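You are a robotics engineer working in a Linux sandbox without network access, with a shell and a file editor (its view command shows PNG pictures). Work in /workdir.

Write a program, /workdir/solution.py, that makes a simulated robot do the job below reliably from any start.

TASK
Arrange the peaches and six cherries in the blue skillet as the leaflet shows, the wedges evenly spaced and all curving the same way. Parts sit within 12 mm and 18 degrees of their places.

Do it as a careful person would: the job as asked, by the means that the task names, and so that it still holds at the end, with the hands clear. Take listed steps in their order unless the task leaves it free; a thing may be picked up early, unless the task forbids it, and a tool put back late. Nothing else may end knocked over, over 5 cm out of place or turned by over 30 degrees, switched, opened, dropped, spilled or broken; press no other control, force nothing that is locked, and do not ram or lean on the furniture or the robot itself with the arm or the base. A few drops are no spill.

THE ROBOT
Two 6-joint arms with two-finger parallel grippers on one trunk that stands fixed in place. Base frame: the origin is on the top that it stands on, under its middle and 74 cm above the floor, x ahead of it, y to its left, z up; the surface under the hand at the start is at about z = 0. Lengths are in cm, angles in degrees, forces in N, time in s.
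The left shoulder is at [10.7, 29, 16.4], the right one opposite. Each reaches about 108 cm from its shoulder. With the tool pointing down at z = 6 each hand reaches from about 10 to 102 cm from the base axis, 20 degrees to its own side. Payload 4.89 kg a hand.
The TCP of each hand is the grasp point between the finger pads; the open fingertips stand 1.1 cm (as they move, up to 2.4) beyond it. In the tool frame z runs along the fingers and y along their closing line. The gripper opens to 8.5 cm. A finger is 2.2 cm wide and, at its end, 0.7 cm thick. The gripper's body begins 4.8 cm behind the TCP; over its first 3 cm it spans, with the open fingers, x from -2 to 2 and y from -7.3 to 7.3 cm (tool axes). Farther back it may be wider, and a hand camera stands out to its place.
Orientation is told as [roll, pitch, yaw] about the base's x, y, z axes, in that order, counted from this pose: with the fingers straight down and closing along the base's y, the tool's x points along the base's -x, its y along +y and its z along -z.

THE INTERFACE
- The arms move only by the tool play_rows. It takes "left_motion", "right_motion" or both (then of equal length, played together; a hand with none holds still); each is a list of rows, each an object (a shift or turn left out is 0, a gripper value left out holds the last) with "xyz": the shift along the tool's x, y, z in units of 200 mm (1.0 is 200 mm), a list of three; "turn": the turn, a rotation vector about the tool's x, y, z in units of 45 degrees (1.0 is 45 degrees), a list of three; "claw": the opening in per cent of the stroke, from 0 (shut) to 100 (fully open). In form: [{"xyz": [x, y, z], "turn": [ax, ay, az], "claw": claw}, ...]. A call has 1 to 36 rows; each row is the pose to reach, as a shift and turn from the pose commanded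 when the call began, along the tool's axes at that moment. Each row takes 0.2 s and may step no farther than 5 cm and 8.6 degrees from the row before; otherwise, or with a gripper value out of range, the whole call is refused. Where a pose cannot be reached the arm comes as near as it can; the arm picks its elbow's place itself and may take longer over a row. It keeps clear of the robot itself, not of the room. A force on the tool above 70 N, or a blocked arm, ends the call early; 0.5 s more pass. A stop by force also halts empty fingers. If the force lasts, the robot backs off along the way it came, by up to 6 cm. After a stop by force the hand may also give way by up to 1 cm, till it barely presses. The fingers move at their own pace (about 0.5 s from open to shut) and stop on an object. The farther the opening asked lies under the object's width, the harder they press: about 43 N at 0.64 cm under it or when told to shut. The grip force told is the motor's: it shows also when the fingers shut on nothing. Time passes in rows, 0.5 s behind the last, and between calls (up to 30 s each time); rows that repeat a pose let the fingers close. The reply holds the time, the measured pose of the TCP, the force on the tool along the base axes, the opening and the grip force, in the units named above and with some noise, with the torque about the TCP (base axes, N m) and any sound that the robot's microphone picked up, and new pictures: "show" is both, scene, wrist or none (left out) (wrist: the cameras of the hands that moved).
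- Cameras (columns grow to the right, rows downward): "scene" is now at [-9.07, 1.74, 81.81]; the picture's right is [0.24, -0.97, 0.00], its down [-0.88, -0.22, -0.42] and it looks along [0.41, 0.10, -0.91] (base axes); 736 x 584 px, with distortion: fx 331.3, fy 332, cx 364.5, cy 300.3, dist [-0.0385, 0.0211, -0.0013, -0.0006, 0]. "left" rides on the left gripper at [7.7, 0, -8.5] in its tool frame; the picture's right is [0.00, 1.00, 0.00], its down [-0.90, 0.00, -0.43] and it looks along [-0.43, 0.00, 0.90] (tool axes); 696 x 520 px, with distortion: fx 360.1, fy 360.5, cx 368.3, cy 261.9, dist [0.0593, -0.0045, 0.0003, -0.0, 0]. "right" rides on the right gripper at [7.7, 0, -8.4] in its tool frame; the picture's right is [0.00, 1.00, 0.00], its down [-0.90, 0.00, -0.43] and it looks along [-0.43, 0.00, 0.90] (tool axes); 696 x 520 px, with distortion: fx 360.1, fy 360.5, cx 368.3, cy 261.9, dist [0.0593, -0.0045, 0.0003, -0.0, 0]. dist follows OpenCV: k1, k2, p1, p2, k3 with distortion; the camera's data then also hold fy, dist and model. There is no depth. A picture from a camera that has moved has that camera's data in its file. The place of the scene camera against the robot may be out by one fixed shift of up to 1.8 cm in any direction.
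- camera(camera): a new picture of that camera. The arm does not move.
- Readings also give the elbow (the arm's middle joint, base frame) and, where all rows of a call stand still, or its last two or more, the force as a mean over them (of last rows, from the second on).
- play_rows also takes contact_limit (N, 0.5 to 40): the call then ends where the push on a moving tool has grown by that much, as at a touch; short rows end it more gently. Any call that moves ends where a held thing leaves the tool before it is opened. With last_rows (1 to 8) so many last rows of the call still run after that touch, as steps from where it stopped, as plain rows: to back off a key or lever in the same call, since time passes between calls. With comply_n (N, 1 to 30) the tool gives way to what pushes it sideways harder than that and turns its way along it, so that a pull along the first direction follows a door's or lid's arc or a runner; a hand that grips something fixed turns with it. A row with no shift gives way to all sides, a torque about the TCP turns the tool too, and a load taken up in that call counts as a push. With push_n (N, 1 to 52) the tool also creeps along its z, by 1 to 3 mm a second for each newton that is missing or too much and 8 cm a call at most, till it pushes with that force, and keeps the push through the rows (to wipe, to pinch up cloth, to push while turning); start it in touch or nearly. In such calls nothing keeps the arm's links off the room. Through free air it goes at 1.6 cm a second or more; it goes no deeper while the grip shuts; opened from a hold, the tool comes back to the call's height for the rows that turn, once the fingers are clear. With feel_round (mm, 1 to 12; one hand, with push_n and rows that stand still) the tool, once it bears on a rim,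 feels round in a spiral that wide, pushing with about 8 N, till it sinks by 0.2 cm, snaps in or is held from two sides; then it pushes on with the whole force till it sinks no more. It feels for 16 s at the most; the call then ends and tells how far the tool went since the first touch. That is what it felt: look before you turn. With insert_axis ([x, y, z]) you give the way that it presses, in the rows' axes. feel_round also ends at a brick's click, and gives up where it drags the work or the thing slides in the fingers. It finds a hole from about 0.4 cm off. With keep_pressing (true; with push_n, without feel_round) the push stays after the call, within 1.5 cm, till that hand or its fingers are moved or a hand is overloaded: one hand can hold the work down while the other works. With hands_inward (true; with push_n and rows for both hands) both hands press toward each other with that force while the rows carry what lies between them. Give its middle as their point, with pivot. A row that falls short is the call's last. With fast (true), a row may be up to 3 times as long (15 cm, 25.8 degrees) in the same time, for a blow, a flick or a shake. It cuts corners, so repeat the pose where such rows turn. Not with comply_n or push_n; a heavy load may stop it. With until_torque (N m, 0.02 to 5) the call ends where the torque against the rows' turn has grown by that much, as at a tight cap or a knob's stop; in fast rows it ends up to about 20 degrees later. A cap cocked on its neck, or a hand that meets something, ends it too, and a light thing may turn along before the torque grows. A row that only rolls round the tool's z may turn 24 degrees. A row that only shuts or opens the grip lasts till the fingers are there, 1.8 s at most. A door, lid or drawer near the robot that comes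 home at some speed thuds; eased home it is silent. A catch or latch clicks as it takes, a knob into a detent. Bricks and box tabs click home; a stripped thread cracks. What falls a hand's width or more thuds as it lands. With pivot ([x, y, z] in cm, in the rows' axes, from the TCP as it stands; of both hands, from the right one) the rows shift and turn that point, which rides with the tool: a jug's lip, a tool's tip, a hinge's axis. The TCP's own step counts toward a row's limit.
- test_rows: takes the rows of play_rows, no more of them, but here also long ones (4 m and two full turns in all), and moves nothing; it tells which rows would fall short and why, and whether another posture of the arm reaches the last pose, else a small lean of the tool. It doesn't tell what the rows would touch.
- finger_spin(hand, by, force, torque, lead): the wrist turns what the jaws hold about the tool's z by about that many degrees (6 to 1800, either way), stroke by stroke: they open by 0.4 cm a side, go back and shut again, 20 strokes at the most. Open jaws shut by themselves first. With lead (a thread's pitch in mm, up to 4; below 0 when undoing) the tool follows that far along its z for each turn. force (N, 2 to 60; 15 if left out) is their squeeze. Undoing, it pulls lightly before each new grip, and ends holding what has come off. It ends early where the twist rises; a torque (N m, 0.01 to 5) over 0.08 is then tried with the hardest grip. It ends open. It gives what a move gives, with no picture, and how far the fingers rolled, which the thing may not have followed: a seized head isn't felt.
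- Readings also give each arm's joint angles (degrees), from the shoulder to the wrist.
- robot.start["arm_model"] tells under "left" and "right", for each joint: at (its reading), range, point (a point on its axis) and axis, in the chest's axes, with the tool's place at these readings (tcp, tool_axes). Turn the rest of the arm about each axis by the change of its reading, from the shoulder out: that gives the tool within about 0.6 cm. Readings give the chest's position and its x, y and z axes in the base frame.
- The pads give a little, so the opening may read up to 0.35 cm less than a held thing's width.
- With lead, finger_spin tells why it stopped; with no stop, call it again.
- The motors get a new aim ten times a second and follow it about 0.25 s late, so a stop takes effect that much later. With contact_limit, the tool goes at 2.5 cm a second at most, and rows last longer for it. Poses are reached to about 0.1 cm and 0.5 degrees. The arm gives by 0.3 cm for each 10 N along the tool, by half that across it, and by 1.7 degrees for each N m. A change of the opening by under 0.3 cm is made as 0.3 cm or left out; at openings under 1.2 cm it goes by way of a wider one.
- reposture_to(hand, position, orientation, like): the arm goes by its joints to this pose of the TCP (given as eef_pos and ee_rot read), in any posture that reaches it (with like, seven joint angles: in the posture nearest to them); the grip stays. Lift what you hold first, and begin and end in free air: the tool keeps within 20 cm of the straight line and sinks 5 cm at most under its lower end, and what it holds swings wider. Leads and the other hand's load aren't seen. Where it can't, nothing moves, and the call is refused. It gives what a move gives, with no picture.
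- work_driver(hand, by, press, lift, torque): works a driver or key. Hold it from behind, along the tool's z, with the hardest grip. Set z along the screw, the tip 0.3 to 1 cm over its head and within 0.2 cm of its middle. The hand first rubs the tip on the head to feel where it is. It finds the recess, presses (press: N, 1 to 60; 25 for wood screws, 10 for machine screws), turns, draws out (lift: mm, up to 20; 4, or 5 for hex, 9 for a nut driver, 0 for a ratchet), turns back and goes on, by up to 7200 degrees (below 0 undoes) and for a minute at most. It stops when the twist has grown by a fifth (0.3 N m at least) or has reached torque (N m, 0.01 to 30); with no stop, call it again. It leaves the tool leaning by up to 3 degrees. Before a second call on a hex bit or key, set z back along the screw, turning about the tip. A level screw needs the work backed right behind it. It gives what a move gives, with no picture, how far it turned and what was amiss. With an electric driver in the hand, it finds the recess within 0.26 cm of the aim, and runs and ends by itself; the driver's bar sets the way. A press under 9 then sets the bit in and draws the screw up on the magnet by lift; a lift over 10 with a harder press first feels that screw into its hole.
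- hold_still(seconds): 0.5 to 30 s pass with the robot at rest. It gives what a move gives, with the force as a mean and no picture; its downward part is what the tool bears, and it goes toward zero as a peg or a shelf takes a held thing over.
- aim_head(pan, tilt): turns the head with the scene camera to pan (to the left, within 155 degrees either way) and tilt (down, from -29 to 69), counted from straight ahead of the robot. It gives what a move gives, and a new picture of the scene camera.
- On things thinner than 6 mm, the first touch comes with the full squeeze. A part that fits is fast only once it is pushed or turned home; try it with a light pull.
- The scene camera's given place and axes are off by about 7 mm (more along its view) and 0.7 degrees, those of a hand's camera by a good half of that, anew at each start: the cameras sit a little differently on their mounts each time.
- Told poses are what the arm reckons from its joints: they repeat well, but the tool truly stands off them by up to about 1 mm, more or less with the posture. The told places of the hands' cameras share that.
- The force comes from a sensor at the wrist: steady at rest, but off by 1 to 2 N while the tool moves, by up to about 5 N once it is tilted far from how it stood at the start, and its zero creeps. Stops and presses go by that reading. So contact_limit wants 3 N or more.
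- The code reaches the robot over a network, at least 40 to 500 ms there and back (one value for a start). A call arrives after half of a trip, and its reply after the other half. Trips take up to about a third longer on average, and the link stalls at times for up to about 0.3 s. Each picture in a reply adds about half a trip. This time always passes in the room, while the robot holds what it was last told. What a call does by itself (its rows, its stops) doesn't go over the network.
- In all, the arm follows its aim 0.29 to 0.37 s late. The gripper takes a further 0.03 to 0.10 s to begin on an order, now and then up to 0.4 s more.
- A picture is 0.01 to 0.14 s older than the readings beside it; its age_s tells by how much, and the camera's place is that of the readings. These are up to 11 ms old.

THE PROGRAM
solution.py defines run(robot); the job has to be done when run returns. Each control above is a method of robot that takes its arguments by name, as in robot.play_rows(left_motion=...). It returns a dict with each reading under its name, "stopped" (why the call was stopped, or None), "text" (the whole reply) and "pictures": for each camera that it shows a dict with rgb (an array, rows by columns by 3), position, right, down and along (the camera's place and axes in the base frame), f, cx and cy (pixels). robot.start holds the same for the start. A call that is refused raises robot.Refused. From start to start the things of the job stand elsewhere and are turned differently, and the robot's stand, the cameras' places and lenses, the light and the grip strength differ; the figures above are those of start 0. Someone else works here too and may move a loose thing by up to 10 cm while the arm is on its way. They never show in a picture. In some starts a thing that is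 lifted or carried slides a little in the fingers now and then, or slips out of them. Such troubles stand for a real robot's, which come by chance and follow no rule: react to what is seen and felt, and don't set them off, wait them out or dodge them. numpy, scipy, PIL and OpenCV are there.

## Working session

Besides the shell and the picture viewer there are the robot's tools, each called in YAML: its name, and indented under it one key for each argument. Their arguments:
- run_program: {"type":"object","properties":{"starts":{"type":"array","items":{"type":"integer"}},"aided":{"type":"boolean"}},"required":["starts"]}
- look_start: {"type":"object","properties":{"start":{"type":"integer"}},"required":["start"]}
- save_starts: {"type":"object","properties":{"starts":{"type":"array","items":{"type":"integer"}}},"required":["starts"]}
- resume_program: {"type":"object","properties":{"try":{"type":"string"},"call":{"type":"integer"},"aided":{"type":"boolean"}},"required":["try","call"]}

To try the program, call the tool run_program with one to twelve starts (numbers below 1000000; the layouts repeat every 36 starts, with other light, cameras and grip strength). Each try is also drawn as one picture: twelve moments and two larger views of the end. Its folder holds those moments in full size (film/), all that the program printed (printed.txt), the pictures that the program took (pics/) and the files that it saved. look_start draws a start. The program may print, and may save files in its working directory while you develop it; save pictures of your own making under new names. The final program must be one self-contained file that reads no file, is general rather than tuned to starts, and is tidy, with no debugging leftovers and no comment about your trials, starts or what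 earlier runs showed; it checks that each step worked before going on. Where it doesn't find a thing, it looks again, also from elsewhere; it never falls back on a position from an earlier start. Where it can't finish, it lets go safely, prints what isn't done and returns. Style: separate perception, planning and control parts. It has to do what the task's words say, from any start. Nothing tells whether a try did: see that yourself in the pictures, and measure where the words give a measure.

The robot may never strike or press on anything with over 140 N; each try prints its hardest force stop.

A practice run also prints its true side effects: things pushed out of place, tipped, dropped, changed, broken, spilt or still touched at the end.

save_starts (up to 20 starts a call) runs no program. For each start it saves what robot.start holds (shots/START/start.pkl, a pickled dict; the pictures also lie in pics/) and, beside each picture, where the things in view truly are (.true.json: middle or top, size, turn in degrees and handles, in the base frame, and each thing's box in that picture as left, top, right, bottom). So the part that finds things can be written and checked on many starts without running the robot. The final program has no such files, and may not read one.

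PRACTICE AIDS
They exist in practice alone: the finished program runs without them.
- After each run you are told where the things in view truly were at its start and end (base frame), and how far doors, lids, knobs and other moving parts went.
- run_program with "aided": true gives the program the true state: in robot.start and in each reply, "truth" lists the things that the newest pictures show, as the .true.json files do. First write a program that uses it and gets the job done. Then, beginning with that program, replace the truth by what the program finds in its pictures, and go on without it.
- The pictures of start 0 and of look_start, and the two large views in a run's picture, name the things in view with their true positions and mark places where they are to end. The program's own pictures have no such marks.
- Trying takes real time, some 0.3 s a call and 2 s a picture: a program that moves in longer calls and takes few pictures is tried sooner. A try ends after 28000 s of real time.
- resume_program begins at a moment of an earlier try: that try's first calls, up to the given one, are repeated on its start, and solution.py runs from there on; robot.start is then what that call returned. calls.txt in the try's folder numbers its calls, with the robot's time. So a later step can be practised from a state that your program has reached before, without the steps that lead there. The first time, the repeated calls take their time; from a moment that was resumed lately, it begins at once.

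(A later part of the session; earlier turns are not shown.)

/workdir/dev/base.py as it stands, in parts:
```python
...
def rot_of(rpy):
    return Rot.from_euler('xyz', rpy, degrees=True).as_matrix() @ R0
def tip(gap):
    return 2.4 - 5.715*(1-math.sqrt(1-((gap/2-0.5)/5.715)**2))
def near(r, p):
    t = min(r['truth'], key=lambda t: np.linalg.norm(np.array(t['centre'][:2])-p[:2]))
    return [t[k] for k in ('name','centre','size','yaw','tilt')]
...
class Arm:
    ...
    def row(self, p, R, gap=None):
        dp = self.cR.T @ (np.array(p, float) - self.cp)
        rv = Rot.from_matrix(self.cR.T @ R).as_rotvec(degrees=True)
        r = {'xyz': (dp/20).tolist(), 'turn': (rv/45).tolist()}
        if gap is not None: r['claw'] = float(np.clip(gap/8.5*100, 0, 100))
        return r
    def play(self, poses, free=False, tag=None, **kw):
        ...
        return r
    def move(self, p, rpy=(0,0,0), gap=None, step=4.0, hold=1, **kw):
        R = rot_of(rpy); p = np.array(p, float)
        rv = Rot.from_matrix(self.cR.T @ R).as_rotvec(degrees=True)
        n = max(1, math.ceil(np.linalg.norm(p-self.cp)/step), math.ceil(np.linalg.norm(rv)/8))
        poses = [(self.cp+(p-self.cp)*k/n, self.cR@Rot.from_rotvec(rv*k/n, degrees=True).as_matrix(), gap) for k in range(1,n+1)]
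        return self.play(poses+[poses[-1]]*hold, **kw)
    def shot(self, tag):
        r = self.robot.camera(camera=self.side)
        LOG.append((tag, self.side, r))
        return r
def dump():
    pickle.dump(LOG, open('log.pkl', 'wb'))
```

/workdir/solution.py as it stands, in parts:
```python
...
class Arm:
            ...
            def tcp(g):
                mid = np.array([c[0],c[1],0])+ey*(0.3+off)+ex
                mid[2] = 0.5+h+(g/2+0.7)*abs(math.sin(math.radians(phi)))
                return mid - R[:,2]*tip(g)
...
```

```bash
cd /workdir; python - <<'EOF'
s=open('dev/base.py').read()
s=s.replace("""    def move(self, p, rpy=(0,0,0), gap=None, step=4.0, hold=1, **kw):
        R = rot_of(rpy); p""","""    def move(self, p, rpy=(0,0,0), gap=None, step=4.0, hold=1, **kw):
        R = rpy if np.ndim(rpy)==2 else rot_of(rpy); p""")
s+='''
def rv(a,deg): return Rot.from_rotvec(np.array(a,float)*deg,degrees=True).as_matrix()
def wedge_grasp(c,yaw,phi,theta,mode,h,m,g,off=0.35,floor=0.5):
    R=rot_of((phi,0,0))
    ax=R[:,1] if mode=='A' else np.array([0,math.sin(math.radians(50)),-math.cos(math.radians(50))])
    R=rv(ax,theta)@R
    low=-np.sign(R[2,0]) if abs(theta)>0.1 else 0
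    t=tip(g)
    zmin=min((R@[x,g/2+0.7,t])[2] for x in (-1.1,1.1))
    ref=R@[low*(1.1-m),0,t]
    p=np.array([-ref[0],off-ref[1],floor+h-zmin])
    Z=rv([0,0,1],yaw)
    return Z@p+[c[0],c[1],0],Z@R
'''
open('dev/base.py','w').write(s)
EOF
cat > dev/e13.py <<'EOF'
def run(robot):
    rng=np.random.default_rng(int(robot.start['left_eef_pos'][0]*100))
    L = Arm(robot,'left'); A=Arm(robot,'right')
    A.move(A.p+[0,0,8],free=True); A.move([45,-55,35],free=True)
    L.move(L.p+[0,0,8],free=True,gap=0); shut=L.grip; L.move([36,28,22],free=True,gap=3.0); r=L.shot('x')
    W=[t for t in robot.start['truth'] if t['name']=='peach wedge']
    W.sort(key=lambda t:t['centre'][0])
    cases=[(th,mode,m) for th in (10,20,30) for mode,m in (('A',0.2),('B',0.3),('B',0.7))]
    for t,(th,mode,m) in zip(W[:5]+W[:4],cases):
        n=near(L.r,np.array(t['centre'])); c=np.array(n[1]); y=n[3]
        out=[]
        for k in range(3):
            phi=-27; h=0.12
            g=1.27-(m*math.sin(math.radians(th))*0.6)
            yy=y+rng.normal(0,1.5); cc=c+rng.normal(0,0.08,3)
            def G(g): return wedge_grasp(cc,yy,phi,th,mode,h,m,g)
            R=G(3)[1]; tcp=lambda g:G(g)[0]
            L.move(tcp(3.0)+[0,0,2.8],R,gap=3.0,free=True)
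            if k==0: L.shot('x')
            p=tcp(1.55)
            L.play([(tcp(3)+[0,0,1],R),(tcp(3),R),(tcp(3),R,2.3),(tcp(2.3),R,2.3),(tcp(1.9),R,1.9),(p,R,1.9),(p,R,1.9)])
            r=L.play([(p,R,g)]); a='%.2f %.2f/%.1f/%.1f'%(g,L.gap,L.grip,L.F[2])
            r=L.play([(p+[0,0,0.5],R),(p+[0,0,1.5],R),(p+[0,0,3],R),(p+[0,0,3],R)])
            if not r['stopped']: r=L.play([(p+[3,0,3],R),(p+[-1,0,3],R),(p+[0,-3,3],R),(p+[0,0,3],R),(p+[0,0,3],R)])
            n=near(r,c); a+=' up %.2f/%.1f z%.1f dy%.0f t%d'%(L.gap,L.grip,n[1][2],n[3]-yy,n[4])
            if r['stopped']: L.play([(p+[0,0,1],R,2.6)]*2)
            else: L.play([(p+[0,0,1],R),(p+[0,0,0.1],R),(p+[0,0,0.1],R),(p+[0,0,0.1],R,2.6)])
            r=L.play([(tcp(2.6)+[0,0,0.2],R,2.6),(tcp(2.6)+[0,0,1],R),(tcp(2.6)+[0,0,2.8],R)])
            n=near(r,c); out.append(a+' end %d'%n[4]); c=np.array(n[1]); y=n[3]
        print('W',th,mode,m,' | '.join(out))
    L.move([36,20,22],free=True); L.move([28,-10,22],(0,0,-70),free=True); L.move([24,-20,22],(0,0,-70),free=True); T=L.shot('x')['truth']
    C=[t for t in T if t['name']=='candied cherry']; H=[t for t in T if t['name']=='peach half'][0]
    for t,w,h,overs in [(H,5.6,1.3,(0.25,0.3,0.4,0.5))]+[(c,1.9,0.25,o) for c,o in zip(C,((0.25,0.25),(0.3,0.35),(0.45,0.45),(0.7,0.7),(0.15,0.15,0.15,0.12,0.12)))]:
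        out=[]; c=np.array(t['centre'])
        for o in overs:
            p=np.array([c[0],c[1],0.5+h+tip(w)]); R=rot_of((0,0,-70))
            L.move([c[0],c[1],8],R,gap=w+1.2,free=True)
            L.play([(p+[0,0,2],R),(p,R),(p,R,w+0.4),(p,R)])
            L.play([(p,R,w-o)]); a='%.2f %.2f/%.1f'%(w-o,L.gap,L.grip)
            r=L.move(p+[0,0,3],R,step=1); n=near(r,c); a+=' up %.2f/%.1f z%.1f t%d'%(L.gap,L.grip,n[1][2],n[4])
            L.play([(p+[0,0,1],R),(p+[0,0,0.1],R),(p+[0,0,0.1],R),(p+[0,0,0.1],R,w+1)]); r=L.move(p+[0,0,4],R); n=near(r,c); c=np.array(n[1])
            out.append(a+' end %s %d'%(n[2],n[4]))
        print(t['name'][-6:],' | '.join(out))
EOF
cat dev/base.py dev/e13.py > solution.py
```

```text
(no output)
```

run_program:
  starts: [0,15]
  aided: true

```text
start 0: the program crashed; ended at 403 s after 247 calls; force stops 0; side effects: none; picture: runs/016_start0/film.png
truly, at the start (base frame, cm): peach wedge middle [35.4, 42.4, 1.1], turned -12.0 degrees; peach wedge middle [34.2, 37.0, 1.1], turned -8.0 degrees; peach wedge middle [33.1, 31.6, 1.1], turned -18.0 degrees; peach wedge middle [31.9, 26.2, 1.1], turned -9.0 degrees; peach wedge middle [30.7, 20.9, 1.1], turned -11.0 degrees; peach wedge middle [44.4, 40.4, 1.1], turned -18.0 degrees; peach wedge middle [43.2, 35.0, 1.1], turned -7.0 degrees; peach wedge middle [42.1, 29.6, 1.1], turned -15.0 degrees; peach wedge middle [40.9, 24.3, 1.1], turned -15.0 degrees; peach wedge middle [39.7, 18.9, 1.1], turned -7.0 degrees; peach half middle [14.7, -14.0, 1.7], turned -54.0 degrees; candied cherry middle [16.3, -20.4, 1.3], turned -54.0 degrees; candied cherry middle [18.9, -24.0, 1.3], turned -4.0 degrees; candied cherry middle [21.4, -27.6, 1.3], turned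 46.0 degrees; candied cherry middle [20.2, -17.6, 1.3], turned 96.0 degrees; candied cherry middle [22.8, -21.2, 1.3], turned 146.0 degrees
truly, at the end (base frame, cm): peach wedge middle [35.1, 42.0, 1.1], turned -12.0 degrees; peach wedge middle [33.3, 30.4, 1.1], turned 18.0 degrees; peach wedge middle [31.5, 27.3, 1.1], turned 10.0 degrees; peach wedge middle [31.5, 24.9, 1.1], turned 13.0 degrees; peach wedge middle [30.2, 19.8, 1.1], turned 0.0 degrees; peach wedge middle [42.1, 29.7, 1.1], turned -15.0 degrees; peach wedge middle [40.9, 24.3, 1.1], turned -15.0 degrees; peach wedge middle [39.7, 18.9, 1.1], turned -7.0 degrees; peach half middle [14.5, -12.3, 1.7], turned -65.0 degrees; candied cherry middle [16.3, -20.4, 1.3], turned -54.0 degrees; candied cherry middle [18.9, -24.0, 1.3], turned -4.0 degrees; candied cherry middle [21.4, -27.5, 1.3], turned 46.0 degrees; candied cherry middle [20.2, -17.6, 1.3], turned 96.0 degrees; candied cherry middle [22.8, -21.2, 1.3], turned 146.0 degrees; candied cherry middle [25.3, -24.8, 1.3], turned -164.0 degrees; garnish dish middle [18.6, -19.5, 0.6], turned -54.0 degrees
d 25 | 1.24 1.39/7.4/3.7 up 1.39/8.5 z4.0 dy-0 t23 end 25 | 1.24 1.45/6.5/1.5 up 1.49/6.3 z4.1 dy-0 t23 end 25
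W 10 B 0.7 1.20 1.45/7.5/0.6 up 1.45/7.2 z4.1 dy0 t23 end 25 | 1.20 1.39/10.0/0.7 up 1.39/9.5 z4.1 dy1 t22 end 24 | 1.20 1.39/8.6/0.8 up 1.39/8.8 z4.1 dy0 t22 end 24
W 20 A 0.2 1.23 1.32/3.7/5.2 up 1.19/0.1 z1.1 dy7 t25 end 25 | 1.23 1.35/4.3/4.6 up 1.19/0.1 z1.1 dy8 t25 end 25 | 1.23 1.45/6.0/2.9 up 1.19/0.1 z1.1 dy8 t25 end 25
W 20 B 0.3 1.21 1.39/9.1/4.1 up 1.12/0.1 z1.1 dy1 t24 end 24 | 1.21 1.39/5.3/1.2 up 1.19/0.0 z1.1 dy-1 t24 end 24 | 1.21 1.35/4.4/2.5 up 1.19/0.1 z1.1 dy1 t24 end 24
W 20 B 0.7 1.13 1.19/2.7/5.6 up 1.12/0.0 z1.1 dy0 t25 end 25 | 1.13 1.19/2.3/5.1 up 1.12/0.0 z1.1 dy2 t25 end 25 | 1.13 1.16/2.1/4.4 up 1.12/0.1 z1.1 dy1 t25 end 25
W 30 A 0.2 1.21 1.39/6.7/1.6 up 1.39/6.1 z4.1 dy9 t23 end 25 | 1.21 1.39/7.6/3.2 up 1.39/7.8 z4.0 dy9 t23 end 25 | 1.21 1.39/5.5/3.0 up 1.39/6.0 z4.1 dy8 t23 end 25
W 30 B 0.3 1.18 1.32/5.2/1.0 up 1.32/4.7 z4.1 dy1 t21 end 24 | 1.18 1.35/5.9/0.3 up 1.35/6.3 z4.1 dy1 t21 end 24 | 1.18 1.32/8.1/2.9 up 1.06/0.1 z1.1 dy31 t24 end 24
W 30 B 0.7 1.06 1.29/7.1/2.9 up 1.29/6.9 z4.1 dy1 t19 end 25 | 1.06 1.12/3.4/5.4 up 0.99/0.0 z1.1 dy2 t25 end 25 | 1.06 1.29/8.0/4.7 up 0.99/0.0 z1.1 dy5 t25 end 25
h half 5.35 5.41/0.1 up 5.41/0.0 z1.7 t0 end [5.6, 5.6, 2.3] 0 | 5.30 5.31/1.0 up 5.35/1.1 z4.7 t0 end [5.6, 5.6, 2.3] 0 | 5.20 5.15/3.0 up 5.12/3.0 z4.6 t0 end [5.6, 5.6, 2.3] 0 | 5.10 5.21/2.2 up 5.21/1.8 z4.6 t0 end [5.6, 5.6, 2.3] 0
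cherry 1.65 1.68/0.1 up 1.68/0.1 z1.3 t0 end [1.9, 1.9, 1.7] 0 | 1.65 1.68/0.0 up 1.68/0.0 z1.3 t0 end [1.9, 1.9, 1.7] 0
cherry 1.60 1.55/0.1 up 1.55/0.1 z1.3 t0 end [1.9, 1.9, 1.7] 0 | 1.55 1.55/0.1 up 1.55/0.1 z1.3 t0 end [1.9, 1.9, 1.7] 0
Traceback (most recent call last):
  File "solution.py", line 107, in run
    L.play([(p+[0,0,2],R),(p,R),(p,R,w+0.4),(p,R)])
    ~~~~~~^^^^^^^^^^^^^^^^^^^^^^^^^^^^^^^^^^^^^^^^^
  File "solution.py", line 32, in play
    r = self.robot.play_rows(**{self.side+'_motion': rows}, **kw)
Refused: row 1 steps farther than a row can; nothing moved

start 15: the program crashed; ended at 340 s after 240 calls; force stops 0; side effects: none; picture: runs/016_start15/film.png
truly, at the start (base frame, cm): peach wedge middle [35.1, 52.9, 1.1], turned -2.0 degrees; peach wedge middle [34.9, 47.4, 1.1], turned 2.0 degrees; peach wedge middle [34.7, 42.0, 1.1], turned -8.0 degrees; peach wedge middle [34.5, 36.5, 1.1], turned 1.0 degrees; peach wedge middle [34.3, 31.0, 1.1], turned -1.0 degrees; peach wedge middle [44.3, 52.6, 1.1], turned -8.0 degrees; peach wedge middle [44.1, 47.1, 1.1], turned 3.0 degrees; peach wedge middle [43.9, 41.6, 1.1], turned -5.0 degrees; peach wedge middle [43.7, 36.1, 1.1], turned -5.0 degrees; peach wedge middle [43.5, 30.6, 1.1], turned 3.0 degrees; peach half middle [18.3, -15.2, 1.7], turned -65.0 degrees; candied cherry middle [18.8, -21.8, 1.3], turned -65.0 degrees; candied cherry middle [20.7, -25.8, 1.3], turned -15.0 degrees; candied cherry middle [22.5, -29.8, 1.3], turned 35.0 degrees; candied cherry middle [23.1, -19.8, 1.3], turned 85.0 degrees; candied cherry middle [25.0, -23.8, 1.3], turned 135.0 degrees
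truly, at the end (base frame, cm): peach wedge middle [34.5, 45.0, 1.1], turned 24.0 degrees; peach wedge middle [34.1, 40.1, 1.1], turned 6.0 degrees; peach wedge middle [34.2, 36.6, 1.1], turned -10.0 degrees; peach wedge middle [33.5, 29.5, 1.1], turned 16.0 degrees; peach wedge middle [44.1, 47.1, 1.1], turned 3.0 degrees; peach wedge middle [43.9, 41.6, 1.1], turned -5.0 degrees; peach wedge middle [43.7, 36.1, 1.1], turned -5.0 degrees; peach wedge middle [43.5, 30.6, 1.1], turned 3.0 degrees; peach half middle [17.5, -15.3, 1.7], turned -56.0 degrees; candied cherry middle [18.8, -21.8, 1.3], turned -65.0 degrees; candied cherry middle [20.7, -25.8, 1.3], turned -15.0 degrees; candied cherry middle [22.5, -29.8, 1.3], turned 35.0 degrees; candied cherry middle [23.1, -19.8, 1.3], turned 85.0 degrees; candied cherry middle [25.0, -23.8, 1.3], turned 135.0 degrees; candied cherry middle [26.9, -27.7, 1.3], turned -175.0 degrees; garnish dish middle [21.2, -21.4, 0.6], turned -65.0 degrees
.24 1.44/5.1/2.4 up 1.20/0.2 z1.1 dy7 t25 end 25 | 1.24 1.52/7.9/1.1 up 1.52/7.9 z4.1 dy0 t22 end 25
W 10 B 0.7 1.20 1.47/7.6/1.0 up 1.47/6.9 z4.1 dy0 t22 end 25 | 1.20 1.47/7.9/0.8 up 1.47/7.9 z4.1 dy-0 t22 end 25 | 1.20 1.44/7.5/4.2 up 1.44/7.5 z4.0 dy0 t22 end 25
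W 20 A 0.2 1.23 1.31/4.5/7.2 up 1.15/0.1 z1.1 dy7 t25 end 25 | 1.23 1.36/2.7/6.6 up 1.25/0.0 z1.1 dy7 t25 end 25 | 1.23 1.44/4.5/4.4 up 1.25/0.1 z1.1 dy7 t25 end 25
W 20 B 0.3 1.21 1.41/3.9/4.3 up 1.28/0.1 z1.1 dy1 t25 end 25 | 1.21 1.44/7.9/4.2 up 1.12/0.1 z1.1 dy7 t25 end 25 | 1.21 1.44/7.9/1.6 up 1.15/0.0 z1.1 dy3 t25 end 25
W 20 B 0.7 1.13 1.04/15.6/13.9 up 1.12/0.1 z1.1 dy2 t23 end 23 | 1.13 1.20/2.2/3.9 up 1.12/0.0 z1.1 dy2 t23 end 23 | 1.13 1.20/3.0/4.0 up 1.09/0.0 z1.1 dy2 t23 end 23
W 30 A 0.2 1.21 1.44/5.4/3.6 up 1.20/0.1 z1.1 dy-12 t155 end 155 | 1.21 1.25/2.4/9.6 up 1.15/0.0 z1.1 dy-3 t155 end 155 | 1.21 1.36/4.2/8.7 up 1.20/0.1 z1.1 dy-3 t155 end 155
W 30 B 0.3 1.18 1.36/7.1/5.9 up 1.09/0.1 z1.1 dy6 t25 end 25 | 1.18 1.41/4.4/4.8 up 1.20/0.1 z1.1 dy1 t25 end 25 | 1.18 1.41/7.0/2.1 up 1.36/6.3 z4.1 dy2 t20 end 25
W 30 B 0.7 1.06 1.25/3.9/5.1 up 1.09/0.0 z1.1 dy1 t25 end 25 | 1.06 1.28/7.6/4.4 up 0.96/0.1 z1.1 dy0 t25 end 25 | 1.06 1.31/5.4/2.5 up 1.04/0.0 z1.1 dy2 t25 end 25
h half 5.35 5.36/0.1 up 5.36/0.1 z1.7 t0 end [5.6, 5.6, 2.3] 0 | 5.30 5.36/0.1 up 5.36/0.0 z1.7 t0 end [5.6, 5.6, 2.3] 0 | 5.20 5.28/0.8 up 5.25/0.1 z1.7 t0 end [5.6, 5.6, 2.3] 0 | 5.10 5.15/0.6 up 5.15/0.6 z4.0 t4 end [5.6, 5.6, 2.3] 0
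cherry 1.65 1.68/0.0 up 1.68/0.1 z1.3 t0 end [1.9, 1.9, 1.7] 0 | 1.65 1.68/0.1 up 1.68/0.2 z1.3 t0 end [1.9, 1.9, 1.7] 0
cherry 1.60 1.57/0.0 up 1.57/0.0 z1.3 t0 end [1.9, 1.9, 1.7] 0 | 1.55 1.57/0.0 up 1.57/0.1 z1.3 t0 end [1.9, 1.9, 1.7] 0
Traceback (most recent call last):
  File "solution.py", line 107, in run
    L.play([(p+[0,0,2],R),(p,R),(p,R,w+0.4),(p,R)])
    ~~~~~~^^^^^^^^^^^^^^^^^^^^^^^^^^^^^^^^^^^^^^^^^
  File "solution.py", line 32, in play
    r = self.robot.play_rows(**{self.side+'_motion': rows}, **kw)
Refused: row 1 steps farther than a row can; nothing moved
```

```bash
cd /workdir; for s in 0 15; do head -4 runs/016_start$s/printed.txt | cut -c1-250; done
```

```text
W 10 A 0.2 1.25 1.45/8.4/0.9 up 1.45/8.5 z4.1 dy3 t22 end 25 | 1.25 1.45/10.1/0.5 up 1.45/9.8 z4.1 dy3 t23 end 25 | 1.25 1.45/7.1/3.1 up 1.45/7.8 z4.0 dy3 t23 end 25
W 10 B 0.3 1.24 1.45/11.4/0.4 up 1.45/11.2 z4.2 dy-0 t23 end 25 | 1.24 1.39/7.4/3.7 up 1.39/8.5 z4.0 dy-0 t23 end 25 | 1.24 1.45/6.5/1.5 up 1.49/6.3 z4.1 dy-0 t23 end 25
W 10 B 0.7 1.20 1.45/7.5/0.6 up 1.45/7.2 z4.1 dy0 t23 end 25 | 1.20 1.39/10.0/0.7 up 1.39/9.5 z4.1 dy1 t22 end 24 | 1.20 1.39/8.6/0.8 up 1.39/8.8 z4.1 dy0 t22 end 24
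W 20 A 0.2 1.23 1.32/3.7/5.2 up 1.19/0.1 z1.1 dy7 t25 end 25 | 1.23 1.35/4.3/4.6 up 1.19/0.1 z1.1 dy8 t25 end 25 | 1.23 1.45/6.0/2.9 up 1.19/0.1 z1.1 dy8 t25 end 25
W 10 A 0.2 1.25 1.47/8.6/1.6 up 1.47/7.8 z4.1 dy4 t22 end 25 | 1.25 1.52/8.4/1.3 up 1.47/8.3 z4.1 dy3 t22 end 25 | 1.25 1.44/5.1/3.4 up 1.47/5.9 z4.1 dy3 t22 end 25
W 10 B 0.3 1.24 1.47/6.8/4.0 up 1.47/6.6 z4.1 dy0 t21 end 25 | 1.24 1.44/5.1/2.4 up 1.20/0.2 z1.1 dy7 t25 end 25 | 1.24 1.52/7.9/1.1 up 1.52/7.9 z4.1 dy0 t22 end 25
W 10 B 0.7 1.20 1.47/7.6/1.0 up 1.47/6.9 z4.1 dy0 t22 end 25 | 1.20 1.47/7.9/0.8 up 1.47/7.9 z4.1 dy-0 t22 end 25 | 1.20 1.44/7.5/4.2 up 1.44/7.5 z4.0 dy0 t22 end 25
W 20 A 0.2 1.23 1.31/4.5/7.2 up 1.15/0.1 z1.1 dy7 t25 end 25 | 1.23 1.36/2.7/6.6 up 1.25/0.0 z1.1 dy7 t25 end 25 | 1.23 1.44/4.5/4.4 up 1.25/0.1 z1.1 dy7 t25 end 25
```

```bash
cd /workdir; cat > dev/e14.py <<'EOF'
def run(robot):
    L = Arm(robot,'left'); A=Arm(robot,'right')
    A.move(A.p+[0,0,8],free=True); A.move([45,-55,35],free=True)
    L.move(L.p+[0,0,8],free=True); L.move([36,28,22],free=True,gap=3.0)
    out=[]
    def probe(X,name):
        for c,yaw in (((31.3,29.2),10),((27.7,24),-9),((25,38),-12),((22,34),15),((21,37),22),((20,34),15),((24,40),0),((28,46),10),((23,41),-10),((23,18),15),((30,39),10),((19,19),-15),((24,29),5)):
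            for flip in (0,180):
                p,R=wedge_grasp(c,yaw,-26,0,'A',0.12,0,1.55); R=R@rv([0,0,1],flip)
                rows=[X.row(p+[0,0,15],X.cR@Rot.from_rotvec(Rot.from_matrix(X.cR.T@R).as_rotvec()*0.5).as_matrix()),X.row(p+[0,0,10],R),X.row(p,R)]
                t=robot.test_rows(**{X.side+'_motion':rows})['text']
                out.append((name,c,yaw,flip,t)); print(name,c,yaw,flip,t[22:].replace('the arm would meet','meet').replace('degrees','deg')[:230])
    probe(L,'L')
    json.dump(out,open('probe.json','w'))
EOF
cat dev/base.py dev/e14.py > solution.py
```

```text
(no output)
```

run_program:
  starts: [0]

```text
start 0: the program ran to its end; ended at 16 s after 30 calls; force stops 0; side effects: none; picture: runs/017_start0/film.png
truly, at the start (base frame, cm): peach wedge middle [35.4, 42.4, 1.1], turned -12.0 degrees; peach wedge middle [34.2, 37.0, 1.1], turned -8.0 degrees; peach wedge middle [33.1, 31.6, 1.1], turned -18.0 degrees; peach wedge middle [31.9, 26.2, 1.1], turned -9.0 degrees; peach wedge middle [30.7, 20.9, 1.1], turned -11.0 degrees; peach wedge middle [44.4, 40.4, 1.1], turned -18.0 degrees; peach wedge middle [43.2, 35.0, 1.1], turned -7.0 degrees; peach wedge middle [42.1, 29.6, 1.1], turned -15.0 degrees; peach wedge middle [40.9, 24.3, 1.1], turned -15.0 degrees; peach wedge middle [39.7, 18.9, 1.1], turned -7.0 degrees; peach half middle [14.7, -14.0, 1.7], turned -54.0 degrees; candied cherry middle [16.3, -20.4, 1.3], turned -54.0 degrees; candied cherry middle [18.9, -24.0, 1.3], turned -4.0 degrees; candied cherry middle [21.4, -27.6, 1.3], turned 46.0 degrees; candied cherry middle [20.2, -17.6, 1.3], turned 96.0 degrees; candied cherry middle [22.8, -21.2, 1.3], turned 146.0 degrees
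truly, at the end (base frame, cm): peach wedge middle [35.4, 42.4, 1.1], turned -12.0 degrees; peach wedge middle [34.2, 37.0, 1.1], turned -8.0 degrees; peach wedge middle [33.1, 31.6, 1.1], turned -18.0 degrees; peach wedge middle [31.9, 26.2, 1.1], turned -9.0 degrees; peach wedge middle [30.7, 20.9, 1.1], turned -11.0 degrees; peach wedge middle [44.4, 40.4, 1.1], turned -18.0 degrees; peach wedge middle [43.2, 35.0, 1.1], turned -7.0 degrees; peach wedge middle [42.1, 29.6, 1.1], turned -15.0 degrees; peach wedge middle [40.9, 24.3, 1.1], turned -15.0 degrees; peach wedge middle [39.7, 18.9, 1.1], turned -7.0 degrees; peach half middle [14.7, -14.0, 1.7], turned -54.0 degrees; candied cherry middle [16.3, -20.4, 1.3], turned -54.0 degrees; candied cherry middle [18.9, -24.0, 1.3], turned -4.0 degrees; candied cherry middle [21.4, -27.6, 1.3], turned 46.0 degrees; candied cherry middle [20.2, -17.6, 1.3], turned 96.0 degrees; candied cherry middle [22.8, -21.2, 1.3], turned 146.0 degrees
t's body; short by 4.0 cm and 3.0 deg; no clear posture reaches the last pose from here; it does with the tool turned by [0.0, 13.0, -7.0] deg about the base axes)
L (24, 40) 0 180 hort: row 1, 2, 3 (row 1: meet the robot's body; short by 6.7 cm and 33.0 deg; no clear posture reaches the last pose from here; it does with the tool turned by [0.0, 13.0, -7.0] deg about the base axes)
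L (28, 46) 10 0 
L (28, 46) 10 180 hort: row 1, 2, 3 (row 1: meet the robot's body; short by 8.0 cm and 32.0 deg; another posture of the arm reaches the last pose)
L (23, 41) -10 0 hort: row 1, 2, 3 (row 1: meet the robot's body; short by 4.4 cm and 3.0 deg; no clear posture reaches the last pose from here; it does with the tool turned by [-9.0, 11.0, -5.0] deg about the base axes)
L (23, 41) -10 180 hort: row 2, 3 (row 2: meet the robot's body; short by 4.3 cm and 73.0 deg; no clear posture reaches the last pose from here; it does with the tool turned by [-9.0, 11.0, -5.0] deg about the base axes)
L (23, 18) 15 0 hort: row 3 (row 3: meet the robot's body; short by 7.5 cm and 0.0 deg; another posture of the arm reaches the last pose)
L (23, 18) 15 180 hort: row 3 (row 3: meet the robot's body; short by 7.5 cm and 0.0 deg; another posture of the arm reaches the last pose)
L (30, 39) 10 0 hort: row 3 (row 3: meet the robot's body; short by 8.8 cm and 0.0 deg; no clear posture reaches the last pose from here; it does with the tool turned by [-15.0, -3.0, 0.0] deg about the base axes)
L (30, 39) 10 180 hort: row 1, 2, 3 (row 1: meet the robot's body; short by 2.9 cm and 18.0 deg; another posture of the arm reaches the last pose)
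L (19, 19) -15 0 hort: row 2, 3 (row 2: meet the robot's body; short by 1.7 cm and 5.0 deg; no clear posture reaches the last pose from here; it does with the tool turned by [13.0, 6.0, -5.0] deg about the base axes)
L (19, 19) -15 180 hort: row 3 (row 3: meet the robot's body; short by 9.6 cm and 0.0 deg; no clear posture reaches the last pose from here; it does with the tool turned by [14.0, -4.0, 0.0] deg about the base axes)
L (24, 29) 5 0 hort: row 2, 3 (row 2: meet the robot's body; short by 3.2 cm and 9.0 deg; no clear posture reaches the last pose from here; it does with the tool turned by [-2.0, 27.0, -13.0] deg about the base axes)
L (24, 29) 5 180 hort: row 1, 2, 3 (row 1: meet the robot's body; short by 1.6 cm and 11.0 deg; no clear posture reaches the last pose from here; it does with the tool turned by [30.0, 3.0, 0.0] deg about the base axes)
```

```bash
cd /workdir; python -c "
import json,glob,re
for n,c,y,f,t in json.load(open(sorted(glob.glob('runs/*/probe.json'))[-1])):
    if f==0: print(c,y,f,re.sub(r'.*\(','',t)[:220])
    else: print('      flip',re.sub(r'.*degrees; ','',t)[:200])"
```

```text
[31.3, 29.2] 10 0 row 3: the arm would meet the robot's body; short by 7.1 cm and 0.0 degrees; no clear posture reaches the last pose from here; it does with the tool turned by [-12.0, 8.0, -5.0] degrees about the base axes)
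      flip no clear posture reaches the last pose from here; it does with the tool turned by [15.0, 3.0, 0.0] degrees about the base axes)
[27.7, 24] -9 0 row 3: the arm would meet the robot's body; short by 4.2 cm and 0.0 degrees; another posture of the arm reaches the last pose)
      flip every row is in reach
[25, 38] -12 0 row 1: the arm would meet the robot's body; short by 0.4 cm and 0.0 degrees; no clear posture reaches the last pose from here; it does with the tool turned by [-8.0, 12.0, -5.0] degrees about the base axes)
      flip no clear posture reaches the last pose from here; it does with the tool turned by [-8.0, 12.0, -5.0] degrees about the base axes)
[22, 34] 15 0 row 1: the arm would meet the robot's body; short by 2.8 cm and 3.0 degrees; no clear posture reaches the last pose from here)
      flip no clear posture reaches the last pose from here; it does with the tool turned by [16.0, 24.0, -9.0] degrees about the base axes)
[21, 37] 22 0 row 1: the arm would meet the robot's body; short by 5.5 cm and 5.0 degrees; no clear posture reaches the last pose from here)
      flip no clear posture reaches the last pose from here)
[20, 34] 15 0 row 1: the arm would meet the robot's body; short by 4.6 cm and 4.0 degrees; no clear posture reaches the last pose from here)
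      flip no clear posture reaches the last pose from here)
[24, 40] 0 0 row 1: the arm would meet the robot's body; short by 4.0 cm and 3.0 degrees; no clear posture reaches the last pose from here; it does with the tool turned by [0.0, 13.0, -7.0] degrees about the base axes)
      flip no clear posture reaches the last pose from here; it does with the tool turned by [0.0, 13.0, -7.0] degrees about the base axes)
[28, 46] 10 0 every row is in reach
      flip another posture of the arm reaches the last pose)
[23, 41] -10 0 row 1: the arm would meet the robot's body; short by 4.4 cm and 3.0 degrees; no clear posture reaches the last pose from here; it does with the tool turned by [-9.0, 11.0, -5.0] degrees about the base axes)
      flip no clear posture reaches the last pose from here; it does with the tool turned by [-9.0, 11.0, -5.0] degrees about the base axes)
[23, 18] 15 0 row 3: the arm would meet the robot's body; short by 7.5 cm and 0.0 degrees; another posture of the arm reaches the last pose)
      flip another posture of the arm reaches the last pose)
[30, 39] 10 0 row 3: the arm would meet the robot's body; short by 8.8 cm and 0.0 degrees; no clear posture reaches the last pose from here; it does with the tool turned by [-15.0, -3.0, 0.0] degrees about the base axes)
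      flip another posture of the arm reaches the last pose)
[19, 19] -15 0 row 2: the arm would meet the robot's body; short by 1.7 cm and 5.0 degrees; no clear posture reaches the last pose from here; it does with the tool turned by [13.0, 6.0, -5.0] degrees about the base axes)
      flip no clear posture reaches the last pose from here; it does with the tool turned by [14.0, -4.0, 0.0] degrees about the base axes)
[24, 29] 5 0 row 2: the arm would meet the robot's body; short by 3.2 cm and 9.0 degrees; no clear posture reaches the last pose from here; it does with the tool turned by [-2.0, 27.0, -13.0] degrees about the base axes)
      flip no clear posture reaches the last pose from here; it does with the tool turned by [30.0, 3.0, 0.0] degrees about the base axes)
```

```bash
cd /workdir; python -c "
import pickle,cv2,numpy as np
L={t:r['pictures'][s] for t,s,r in pickle.load(open('runs/004_start0/log.pkl','rb'))}
ims=[L[k]['rgb'][:,:,::-1] for k in ('wedge_lo','wedge_lo90','wedge_lo-90','cher_lo')]
cv2.imwrite('tmp/a.png',np.vstack([np.hstack(ims[:2]),np.hstack(ims[2:])]))"
```

```text
(no output)
```

View /workdir/tmp/a.png

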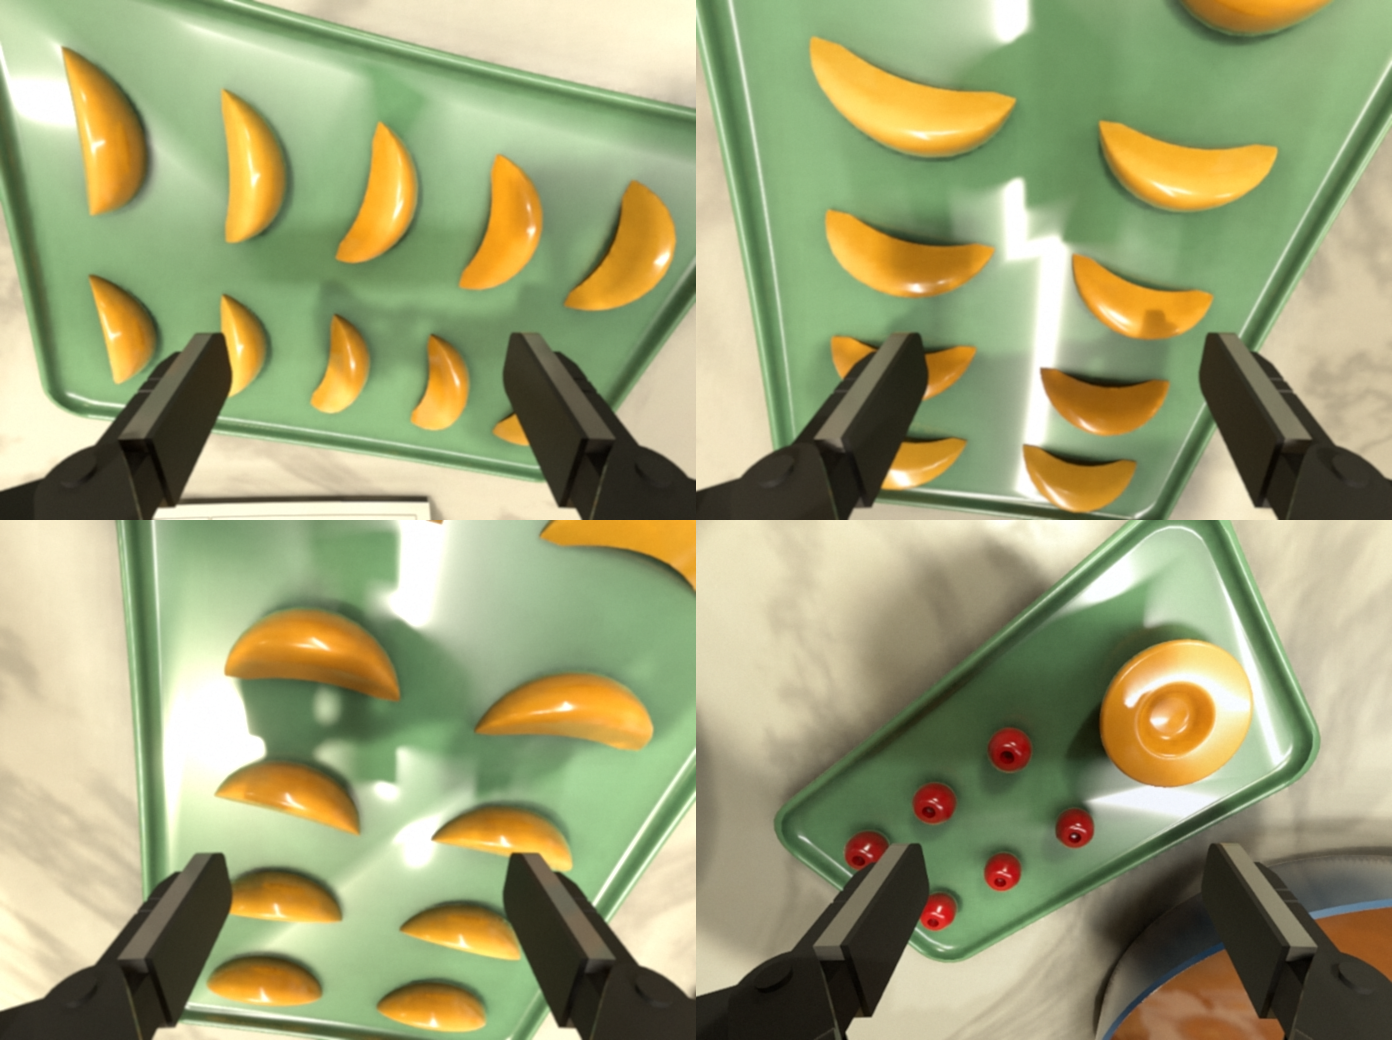

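```bash
cd /workdir; cat > dev/e15.py <<'EOF'
def run(robot):
    rng=np.random.default_rng(int(robot.start['left_eef_pos'][0]*100))
    L = Arm(robot,'left'); A=Arm(robot,'right')
    A.move(A.p+[0,0,8],free=True); A.move([45,-55,35],free=True)
    L.move(L.p+[0,0,8],free=True); L.move([36,28,22],(0,0,-90),free=True,gap=7.0); r=L.shot('x')
    W=[t for t in robot.start['truth'] if t['name']=='peach wedge']
    cases=[(0.1,-0.8,0),(0.0,-0.8,0),(0.3,-0.8,0),(0.6,-0.6,0),(0.9,-0.4,0),(0.1,-0.8,-20),(0.1,-0.3,20),(0.1,-0.2,0)]
    for t,(h,off,th) in zip(W,cases):
        n=near(L.r,np.array(t['centre'])); c=np.array(n[1]); y=n[3]
        Z=rv([0,0,1],y); R=Z@rv([1,0,0],th)@rot_of((0,0,-90))
        def tcp(g): return np.array([c[0],c[1],0.5+h+1.1*abs(math.sin(math.radians(th)))])+Z@[0,off,0]-R[:,2]*tip(g)
        L.move(tcp(7)+[0,0,2.8],R,gap=7.0,free=True); L.shot('x')
        L.play([(tcp(7)+[0,0,1],R),(tcp(7),R),(tcp(7),R)])
        out=[]; g=6.1
        while g>4.5:
            p=tcp(g-0.1)
            L.play([(p,R,g+0.4),(p,R,g)]); out.append('%.2f:%.2f/%.1f/%.0f'%(g,L.gap,L.grip,L.F[2]))
            if L.grip>2: break
            g-=0.12
        r=L.play([(p+[0,0,0.5],R),(p+[0,0,1.5],R),(p+[0,0,3],R),(p+[0,0,3],R)])
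        n=near(r,c); a=' up %.2f/%.1f z%.1f t%d'%(L.gap,L.grip,n[1][2],n[4])
        if not r['stopped']: r=L.play([(p+[3,0,3],R),(p+[-1,0,3],R),(p+[0,-3,3],R),(p+[0,0,3],R),(p+[0,0,3],R)])
        n=near(r,c); a+=' shake %.2f/%.1f z%.1f t%d'%(L.gap,L.grip,n[1][2],n[4])
        if r['stopped']: L.play([(p+[0,0,2],R,7)]*2)
        else: L.play([(p+[0,0,1.5],R),(p+[0,0,0.3],R),(p+[0,0,0.3],R),(p+[0,0,0.3],R,7)])
        r=L.play([(p+[0,0,1.5],R),(p+[0,0,3.5],R)])
        n=near(r,c); print('W',h,off,th,' '.join(out[-3:]),a,'end',n[4])
    L.move([36,20,22],(0,0,-70),free=True); L.move([28,-10,22],(0,0,-70),free=True); L.move([24,-20,22],(0,0,-70),free=True); T=L.shot('x')['truth']
    C=[t for t in T if t['name']=='candied cherry']; H=[t for t in T if t['name']=='peach half'][0]
    for t,w,h,gs in [(H,5.6,1.3,(5.1,5.0,4.9,4.8,4.7,4.5))]+[(c,1.9,0.25,o) for c,o in zip(C,((1.5,1.45,1.4,1.35),(1.3,1.25,1.2),(1.1,1.0),(0.8,0.6)))]:
        out=[]; c=np.array(t['centre'])
        for g in gs:
            p=np.array([c[0],c[1],0.5+h+tip(w)]); R=rot_of((0,0,-70))
            L.move([c[0],c[1],7],R,gap=w+1.2,free=True)
            L.play([(p+[0,0,2],R),(p,R),(p,R,w+0.2),(p,R)])
            L.play([(p,R,g)]); a='%.2f %.2f/%.1f'%(g,L.gap,L.grip)
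            r=L.move(p+[0,0,3],R,step=1); n=near(r,c); a+=' up %.2f/%.1f z%.1f t%d'%(L.gap,L.grip,n[1][2],n[4])
            L.play([(p+[0,0,1],R),(p+[0,0,0.1],R),(p+[0,0,0.1],R),(p+[0,0,0.1],R,w+1)]); r=L.move(p+[0,0,4],R); n=near(r,c); c=np.array(n[1])
            out.append(a+' end %.1f %d'%(n[1][2],n[4]))
        print(t['name'][-6:],' | '.join(out))
EOF
cat dev/base.py dev/e15.py > solution.py
```

```text
(no output)
```

run_program:
  starts: [15]
  aided: true

```text
start 15: the program crashed; ended at 158 s after 115 calls; force stops 0; side effects: none; picture: runs/018_start15/film.png
truly, at the start (base frame, cm): peach wedge middle [35.1, 52.9, 1.1], turned -2.0 degrees; peach wedge middle [34.9, 47.4, 1.1], turned 2.0 degrees; peach wedge middle [34.7, 42.0, 1.1], turned -8.0 degrees; peach wedge middle [34.5, 36.5, 1.1], turned 1.0 degrees; peach wedge middle [34.3, 31.0, 1.1], turned -1.0 degrees; peach wedge middle [44.3, 52.6, 1.1], turned -8.0 degrees; peach wedge middle [44.1, 47.1, 1.1], turned 3.0 degrees; peach wedge middle [43.9, 41.6, 1.1], turned -5.0 degrees; peach wedge middle [43.7, 36.1, 1.1], turned -5.0 degrees; peach wedge middle [43.5, 30.6, 1.1], turned 3.0 degrees; peach half middle [18.3, -15.2, 1.7], turned -65.0 degrees; candied cherry middle [18.8, -21.8, 1.3], turned -65.0 degrees; candied cherry middle [20.7, -25.8, 1.3], turned -15.0 degrees; candied cherry middle [22.5, -29.8, 1.3], turned 35.0 degrees; candied cherry middle [23.1, -19.8, 1.3], turned 85.0 degrees; candied cherry middle [25.0, -23.8, 1.3], turned 135.0 degrees
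truly, at the end (base frame, cm): peach wedge middle [35.2, 53.1, 1.1], turned -3.0 degrees; peach wedge middle [34.9, 47.6, 1.1], turned 1.0 degrees; peach wedge middle [34.8, 42.1, 1.1], turned -9.0 degrees; peach wedge middle [34.5, 36.6, 1.1], turned -1.0 degrees; peach wedge middle [34.4, 31.1, 1.1], turned -1.0 degrees; peach wedge middle [44.1, 52.1, 1.1], turned -2.0 degrees; peach wedge middle [44.0, 47.6, 1.1], turned 1.0 degrees; peach wedge middle [43.8, 41.5, 1.1], turned -7.0 degrees; peach wedge middle [43.7, 36.1, 1.1], turned -5.0 degrees; peach wedge middle [43.5, 30.6, 1.1], turned 3.0 degrees; peach half middle [18.3, -15.2, 1.7], turned -65.0 degrees; candied cherry middle [18.8, -21.8, 1.3], turned -65.0 degrees; candied cherry middle [20.7, -25.8, 1.3], turned -15.0 degrees; candied cherry middle [22.5, -29.8, 1.3], turned 35.0 degrees; candied cherry middle [23.1, -19.8, 1.3], turned 85.0 degrees; candied cherry middle [25.0, -23.8, 1.3], turned 135.0 degrees
W 0.1 -0.8 0 6.10:6.16/0.1/0 5.98:6.05/1.5/1 5.86:5.92/3.2/2  up 5.89/2.7 z4.1 t25 shake 5.89/2.8 z4.1 t25 end 25
W 0.0 -0.8 0 5.98:6.00/0.0/-0 5.86:5.89/1.5/0 5.74:5.73/4.9/1  up 5.73/5.0 z4.1 t25 shake 5.73/5.1 z4.1 t25 end 25
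W 0.3 -0.8 0 5.86:5.84/0.9/1 5.74:5.79/0.5/1 5.62:5.73/2.7/2  up 5.60/0.1 z1.1 t25 shake 5.60/0.1 z1.1 t25 end 25
W 0.6 -0.6 0 5.50:5.57/0.0/-0 5.38:5.44/0.5/2 5.26:5.36/3.2/3  up 5.25/0.1 z1.1 t25 shake 5.25/0.1 z1.1 t25 end 25
W 0.9 -0.4 0 4.78:4.72/1.5/3 4.66:4.67/1.6/3 4.54:4.64/1.4/3  up 4.56/0.1 z1.1 t25 shake 4.56/0.1 z1.1 t25 end 25
W 0.1 -0.8 -20 5.50:5.57/0.8/1 5.38:5.44/1.3/2 5.26:5.36/2.5/3  up 5.25/0.1 z1.1 t25 shake 5.25/0.1 z1.1 t25 end 25
W 0.1 -0.3 20 5.74:5.76/1.0/1 5.62:5.68/1.1/2 5.50:5.52/2.5/3  up 5.41/0.1 z1.1 t25 shake 5.41/0.1 z1.1 t25 end 25
W 0.1 -0.2 0 6.10:6.16/0.0/-0 5.98:5.95/2.7/0  up 5.95/3.2 z4.1 t25 shake 5.95/2.9 z4.1 t25 end 25
Traceback (most recent call last):
  File "solution.py", line 104, in run
    L.play([(p+[0,0,2],R),(p,R),(p,R,w+0.2),(p,R)])
    ~~~~~~^^^^^^^^^^^^^^^^^^^^^^^^^^^^^^^^^^^^^^^^^
  File "solution.py", line 32, in play
    r = self.robot.play_rows(**{self.side+'_motion': rows}, **kw)
Refused: row 1 steps farther than a row can; nothing moved
```

```bash
cd /workdir; head -8 runs/018_start15/printed.txt
```

```text
W 0.1 -0.8 0 6.10:6.16/0.1/0 5.98:6.05/1.5/1 5.86:5.92/3.2/2  up 5.89/2.7 z4.1 t25 shake 5.89/2.8 z4.1 t25 end 25
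W 0.0 -0.8 0 5.98:6.00/0.0/-0 5.86:5.89/1.5/0 5.74:5.73/4.9/1  up 5.73/5.0 z4.1 t25 shake 5.73/5.1 z4.1 t25 end 25
W 0.3 -0.8 0 5.86:5.84/0.9/1 5.74:5.79/0.5/1 5.62:5.73/2.7/2  up 5.60/0.1 z1.1 t25 shake 5.60/0.1 z1.1 t25 end 25
W 0.6 -0.6 0 5.50:5.57/0.0/-0 5.38:5.44/0.5/2 5.26:5.36/3.2/3  up 5.25/0.1 z1.1 t25 shake 5.25/0.1 z1.1 t25 end 25
W 0.9 -0.4 0 4.78:4.72/1.5/3 4.66:4.67/1.6/3 4.54:4.64/1.4/3  up 4.56/0.1 z1.1 t25 shake 4.56/0.1 z1.1 t25 end 25
W 0.1 -0.8 -20 5.50:5.57/0.8/1 5.38:5.44/1.3/2 5.26:5.36/2.5/3  up 5.25/0.1 z1.1 t25 shake 5.25/0.1 z1.1 t25 end 25
W 0.1 -0.3 20 5.74:5.76/1.0/1 5.62:5.68/1.1/2 5.50:5.52/2.5/3  up 5.41/0.1 z1.1 t25 shake 5.41/0.1 z1.1 t25 end 25
W 0.1 -0.2 0 6.10:6.16/0.0/-0 5.98:5.95/2.7/0  up 5.95/3.2 z4.1 t25 shake 5.95/2.9 z4.1 t25 end 25
```

```bash
cd /workdir; cat > dev/base2.py <<'EOF'
import math, pickle, json
import numpy as np, cv2
from scipy.spatial.transform import Rotation as Rot
R0 = np.diag([-1.0, 1.0, -1.0])
UP=np.array([0,0,1.])
def rot_of(rpy): return Rot.from_euler('xyz', rpy, degrees=True).as_matrix() @ R0
def rv(a,deg): return Rot.from_rotvec(np.array(a,float)*deg,degrees=True).as_matrix()
def tip(gap): return 2.4 - 5.715*(1-math.sqrt(1-((gap/2-0.5)/5.715)**2))
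def near(r, p, name=''):
    t = min([t for t in r['truth'] if name in t['name']], key=lambda t: np.linalg.norm(np.array(t['centre'][:2])-p[:2]))
    return [t[k] for k in ('name','centre','size','yaw','tilt')]
LOG=[]
class Arm:
    def __init__(self, robot, side):
        self.robot, self.side = robot, side
        self.take(robot.start)
    def take(self, r):
        s = self.side; self.r = r
        self.p = np.array(r[s+'_eef_pos'], float); self.R = rot_of(r[s+'_ee_rot'])
        self.gap = r[s+'_finger_gap']; self.grip = r[s+'_gripper_force']; self.F = np.array(r[s+'_wrist_force']); self.q=r[s+'_joint angles']
        return r
    def row(self, p, R, gap=None):
        r = {'xyz': (self.R.T @ (p - self.p)/20).tolist(), 'turn': (Rot.from_matrix(self.R.T @ R).as_rotvec(degrees=True)/45).tolist()}
        if gap is not None: r['claw'] = float(np.clip(gap/8.5*100, 0, 100))
        return r
    def go(self, *way, step=4.0, gap=None, **kw):
        poses=[]; p0,R0_=self.p,self.R
        for w in way:
            p,R=np.array(w[0],float),w[1]; g=w[2] if len(w)>2 else gap
            v=Rot.from_matrix(R0_.T@R).as_rotvec(degrees=True)
            n=max(1,math.ceil(np.linalg.norm(p-p0)/step),math.ceil(np.linalg.norm(v)/8))
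            poses+=[(p0+(p-p0)*k/n,R0_@Rot.from_rotvec(v*k/n,degrees=True).as_matrix(),g) for k in range(1,n+1)]
            p0,R0_=p,R
        for i in range(0,len(poses),36):
            r=self.take(self.robot.play_rows(**{self.side+'_motion':[self.row(*x) for x in poses[i:i+36]]},**kw))
            if r['stopped']: break
        return r
    def claw(self,*gaps):
        return self.take(self.robot.play_rows(**{self.side+'_motion':[{'claw':g/8.5*100} for g in gaps]}))
    def shot(self, tag):
        r = self.robot.camera(camera=self.side); LOG.append((tag, self.side, r, self.r)); return r
    def touch(self,z0):
        r=self.go(([self.p[0],self.p[1],z0-0.35],self.R),step=0.1,contact_limit=3)
        return self.p[2]-tip(self.gap) if r['stopped'] else None
def dump(): pickle.dump(LOG, open('log.pkl', 'wb'))
EOF
cat > dev/e16.py <<'EOF'
def run(robot):
    rng=np.random.default_rng(int(robot.start['left_eef_pos'][0]*100))
    L = Arm(robot,'left'); A=Arm(robot,'right')
    A.go((A.p+8*UP,A.R),([45,-55,35],R0))
    L.go((L.p+8*UP,L.R),([36,28,22],rot_of((0,0,-90))),gap=7.0); r=L.shot('x')
    W=[t for t in robot.start['truth'] if t['name']=='peach wedge']
    D=[]
    for i,t in enumerate(W):
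        n=near(L.r,np.array(t['centre']),'wedge') if L.r['truth'] else None; c=np.array(t['centre']); y=t['yaw']
        Z=rv(UP,y); R=Z@rot_of((0,0,-90)); xy=c*[1,1,0]+Z@[0,-0.9,0]
        L.go((xy+6*UP,R),gap=7.0); L.shot('x')
        L.go((xy+(0.5+tip(7)+0.4)*UP,R),step=1.5)
        fl=L.touch(0.5+tip(7)); F0=L.F[2]
        if fl is None: print('no floor'); continue
        h=[0.05,0.05,0.05,0.05,0.05,0.05,0.1,0.15,0.2,0.25][i]
        p=xy+(fl+h+tip(5.95))*UP
        L.go((p,R),(p,R,6.4)); hh=L.p[2]-fl-tip(5.95)
        out=[]
        for k in range(16 if i<6 else 3):
            g=float(rng.uniform(5.62,6.02)) if i<6 else 5.7-(h-0.05)
            r=L.claw(6.4,g); D.append([i,g,L.gap,L.grip,L.F[2]]); out.append('%.2f:%.2f/%.1f%s'%(g,L.gap,L.grip,'!' if r['stopped'] else ''))
            if i>=6 or k%4==3:
                r=L.go((p+2*UP,R),step=1); out.append('up%.1f/z%.1f/t%d'%(L.grip,near(r,c,'wedge')[1][2],near(r,c,'wedge')[4]))
                if L.grip<0.4: L.claw(6.8)
                L.go((p,R),(p,R),step=1)
        L.claw(6.8); L.go((p+4*UP,R))
        print('W%d fl %.2f/%.0f h %.2f'%(i,fl,F0,hh),' '.join(out))
    json.dump(D,open('D.json','w'))
EOF
cat dev/base2.py dev/e16.py > solution.py
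```

```text
(no output)
```

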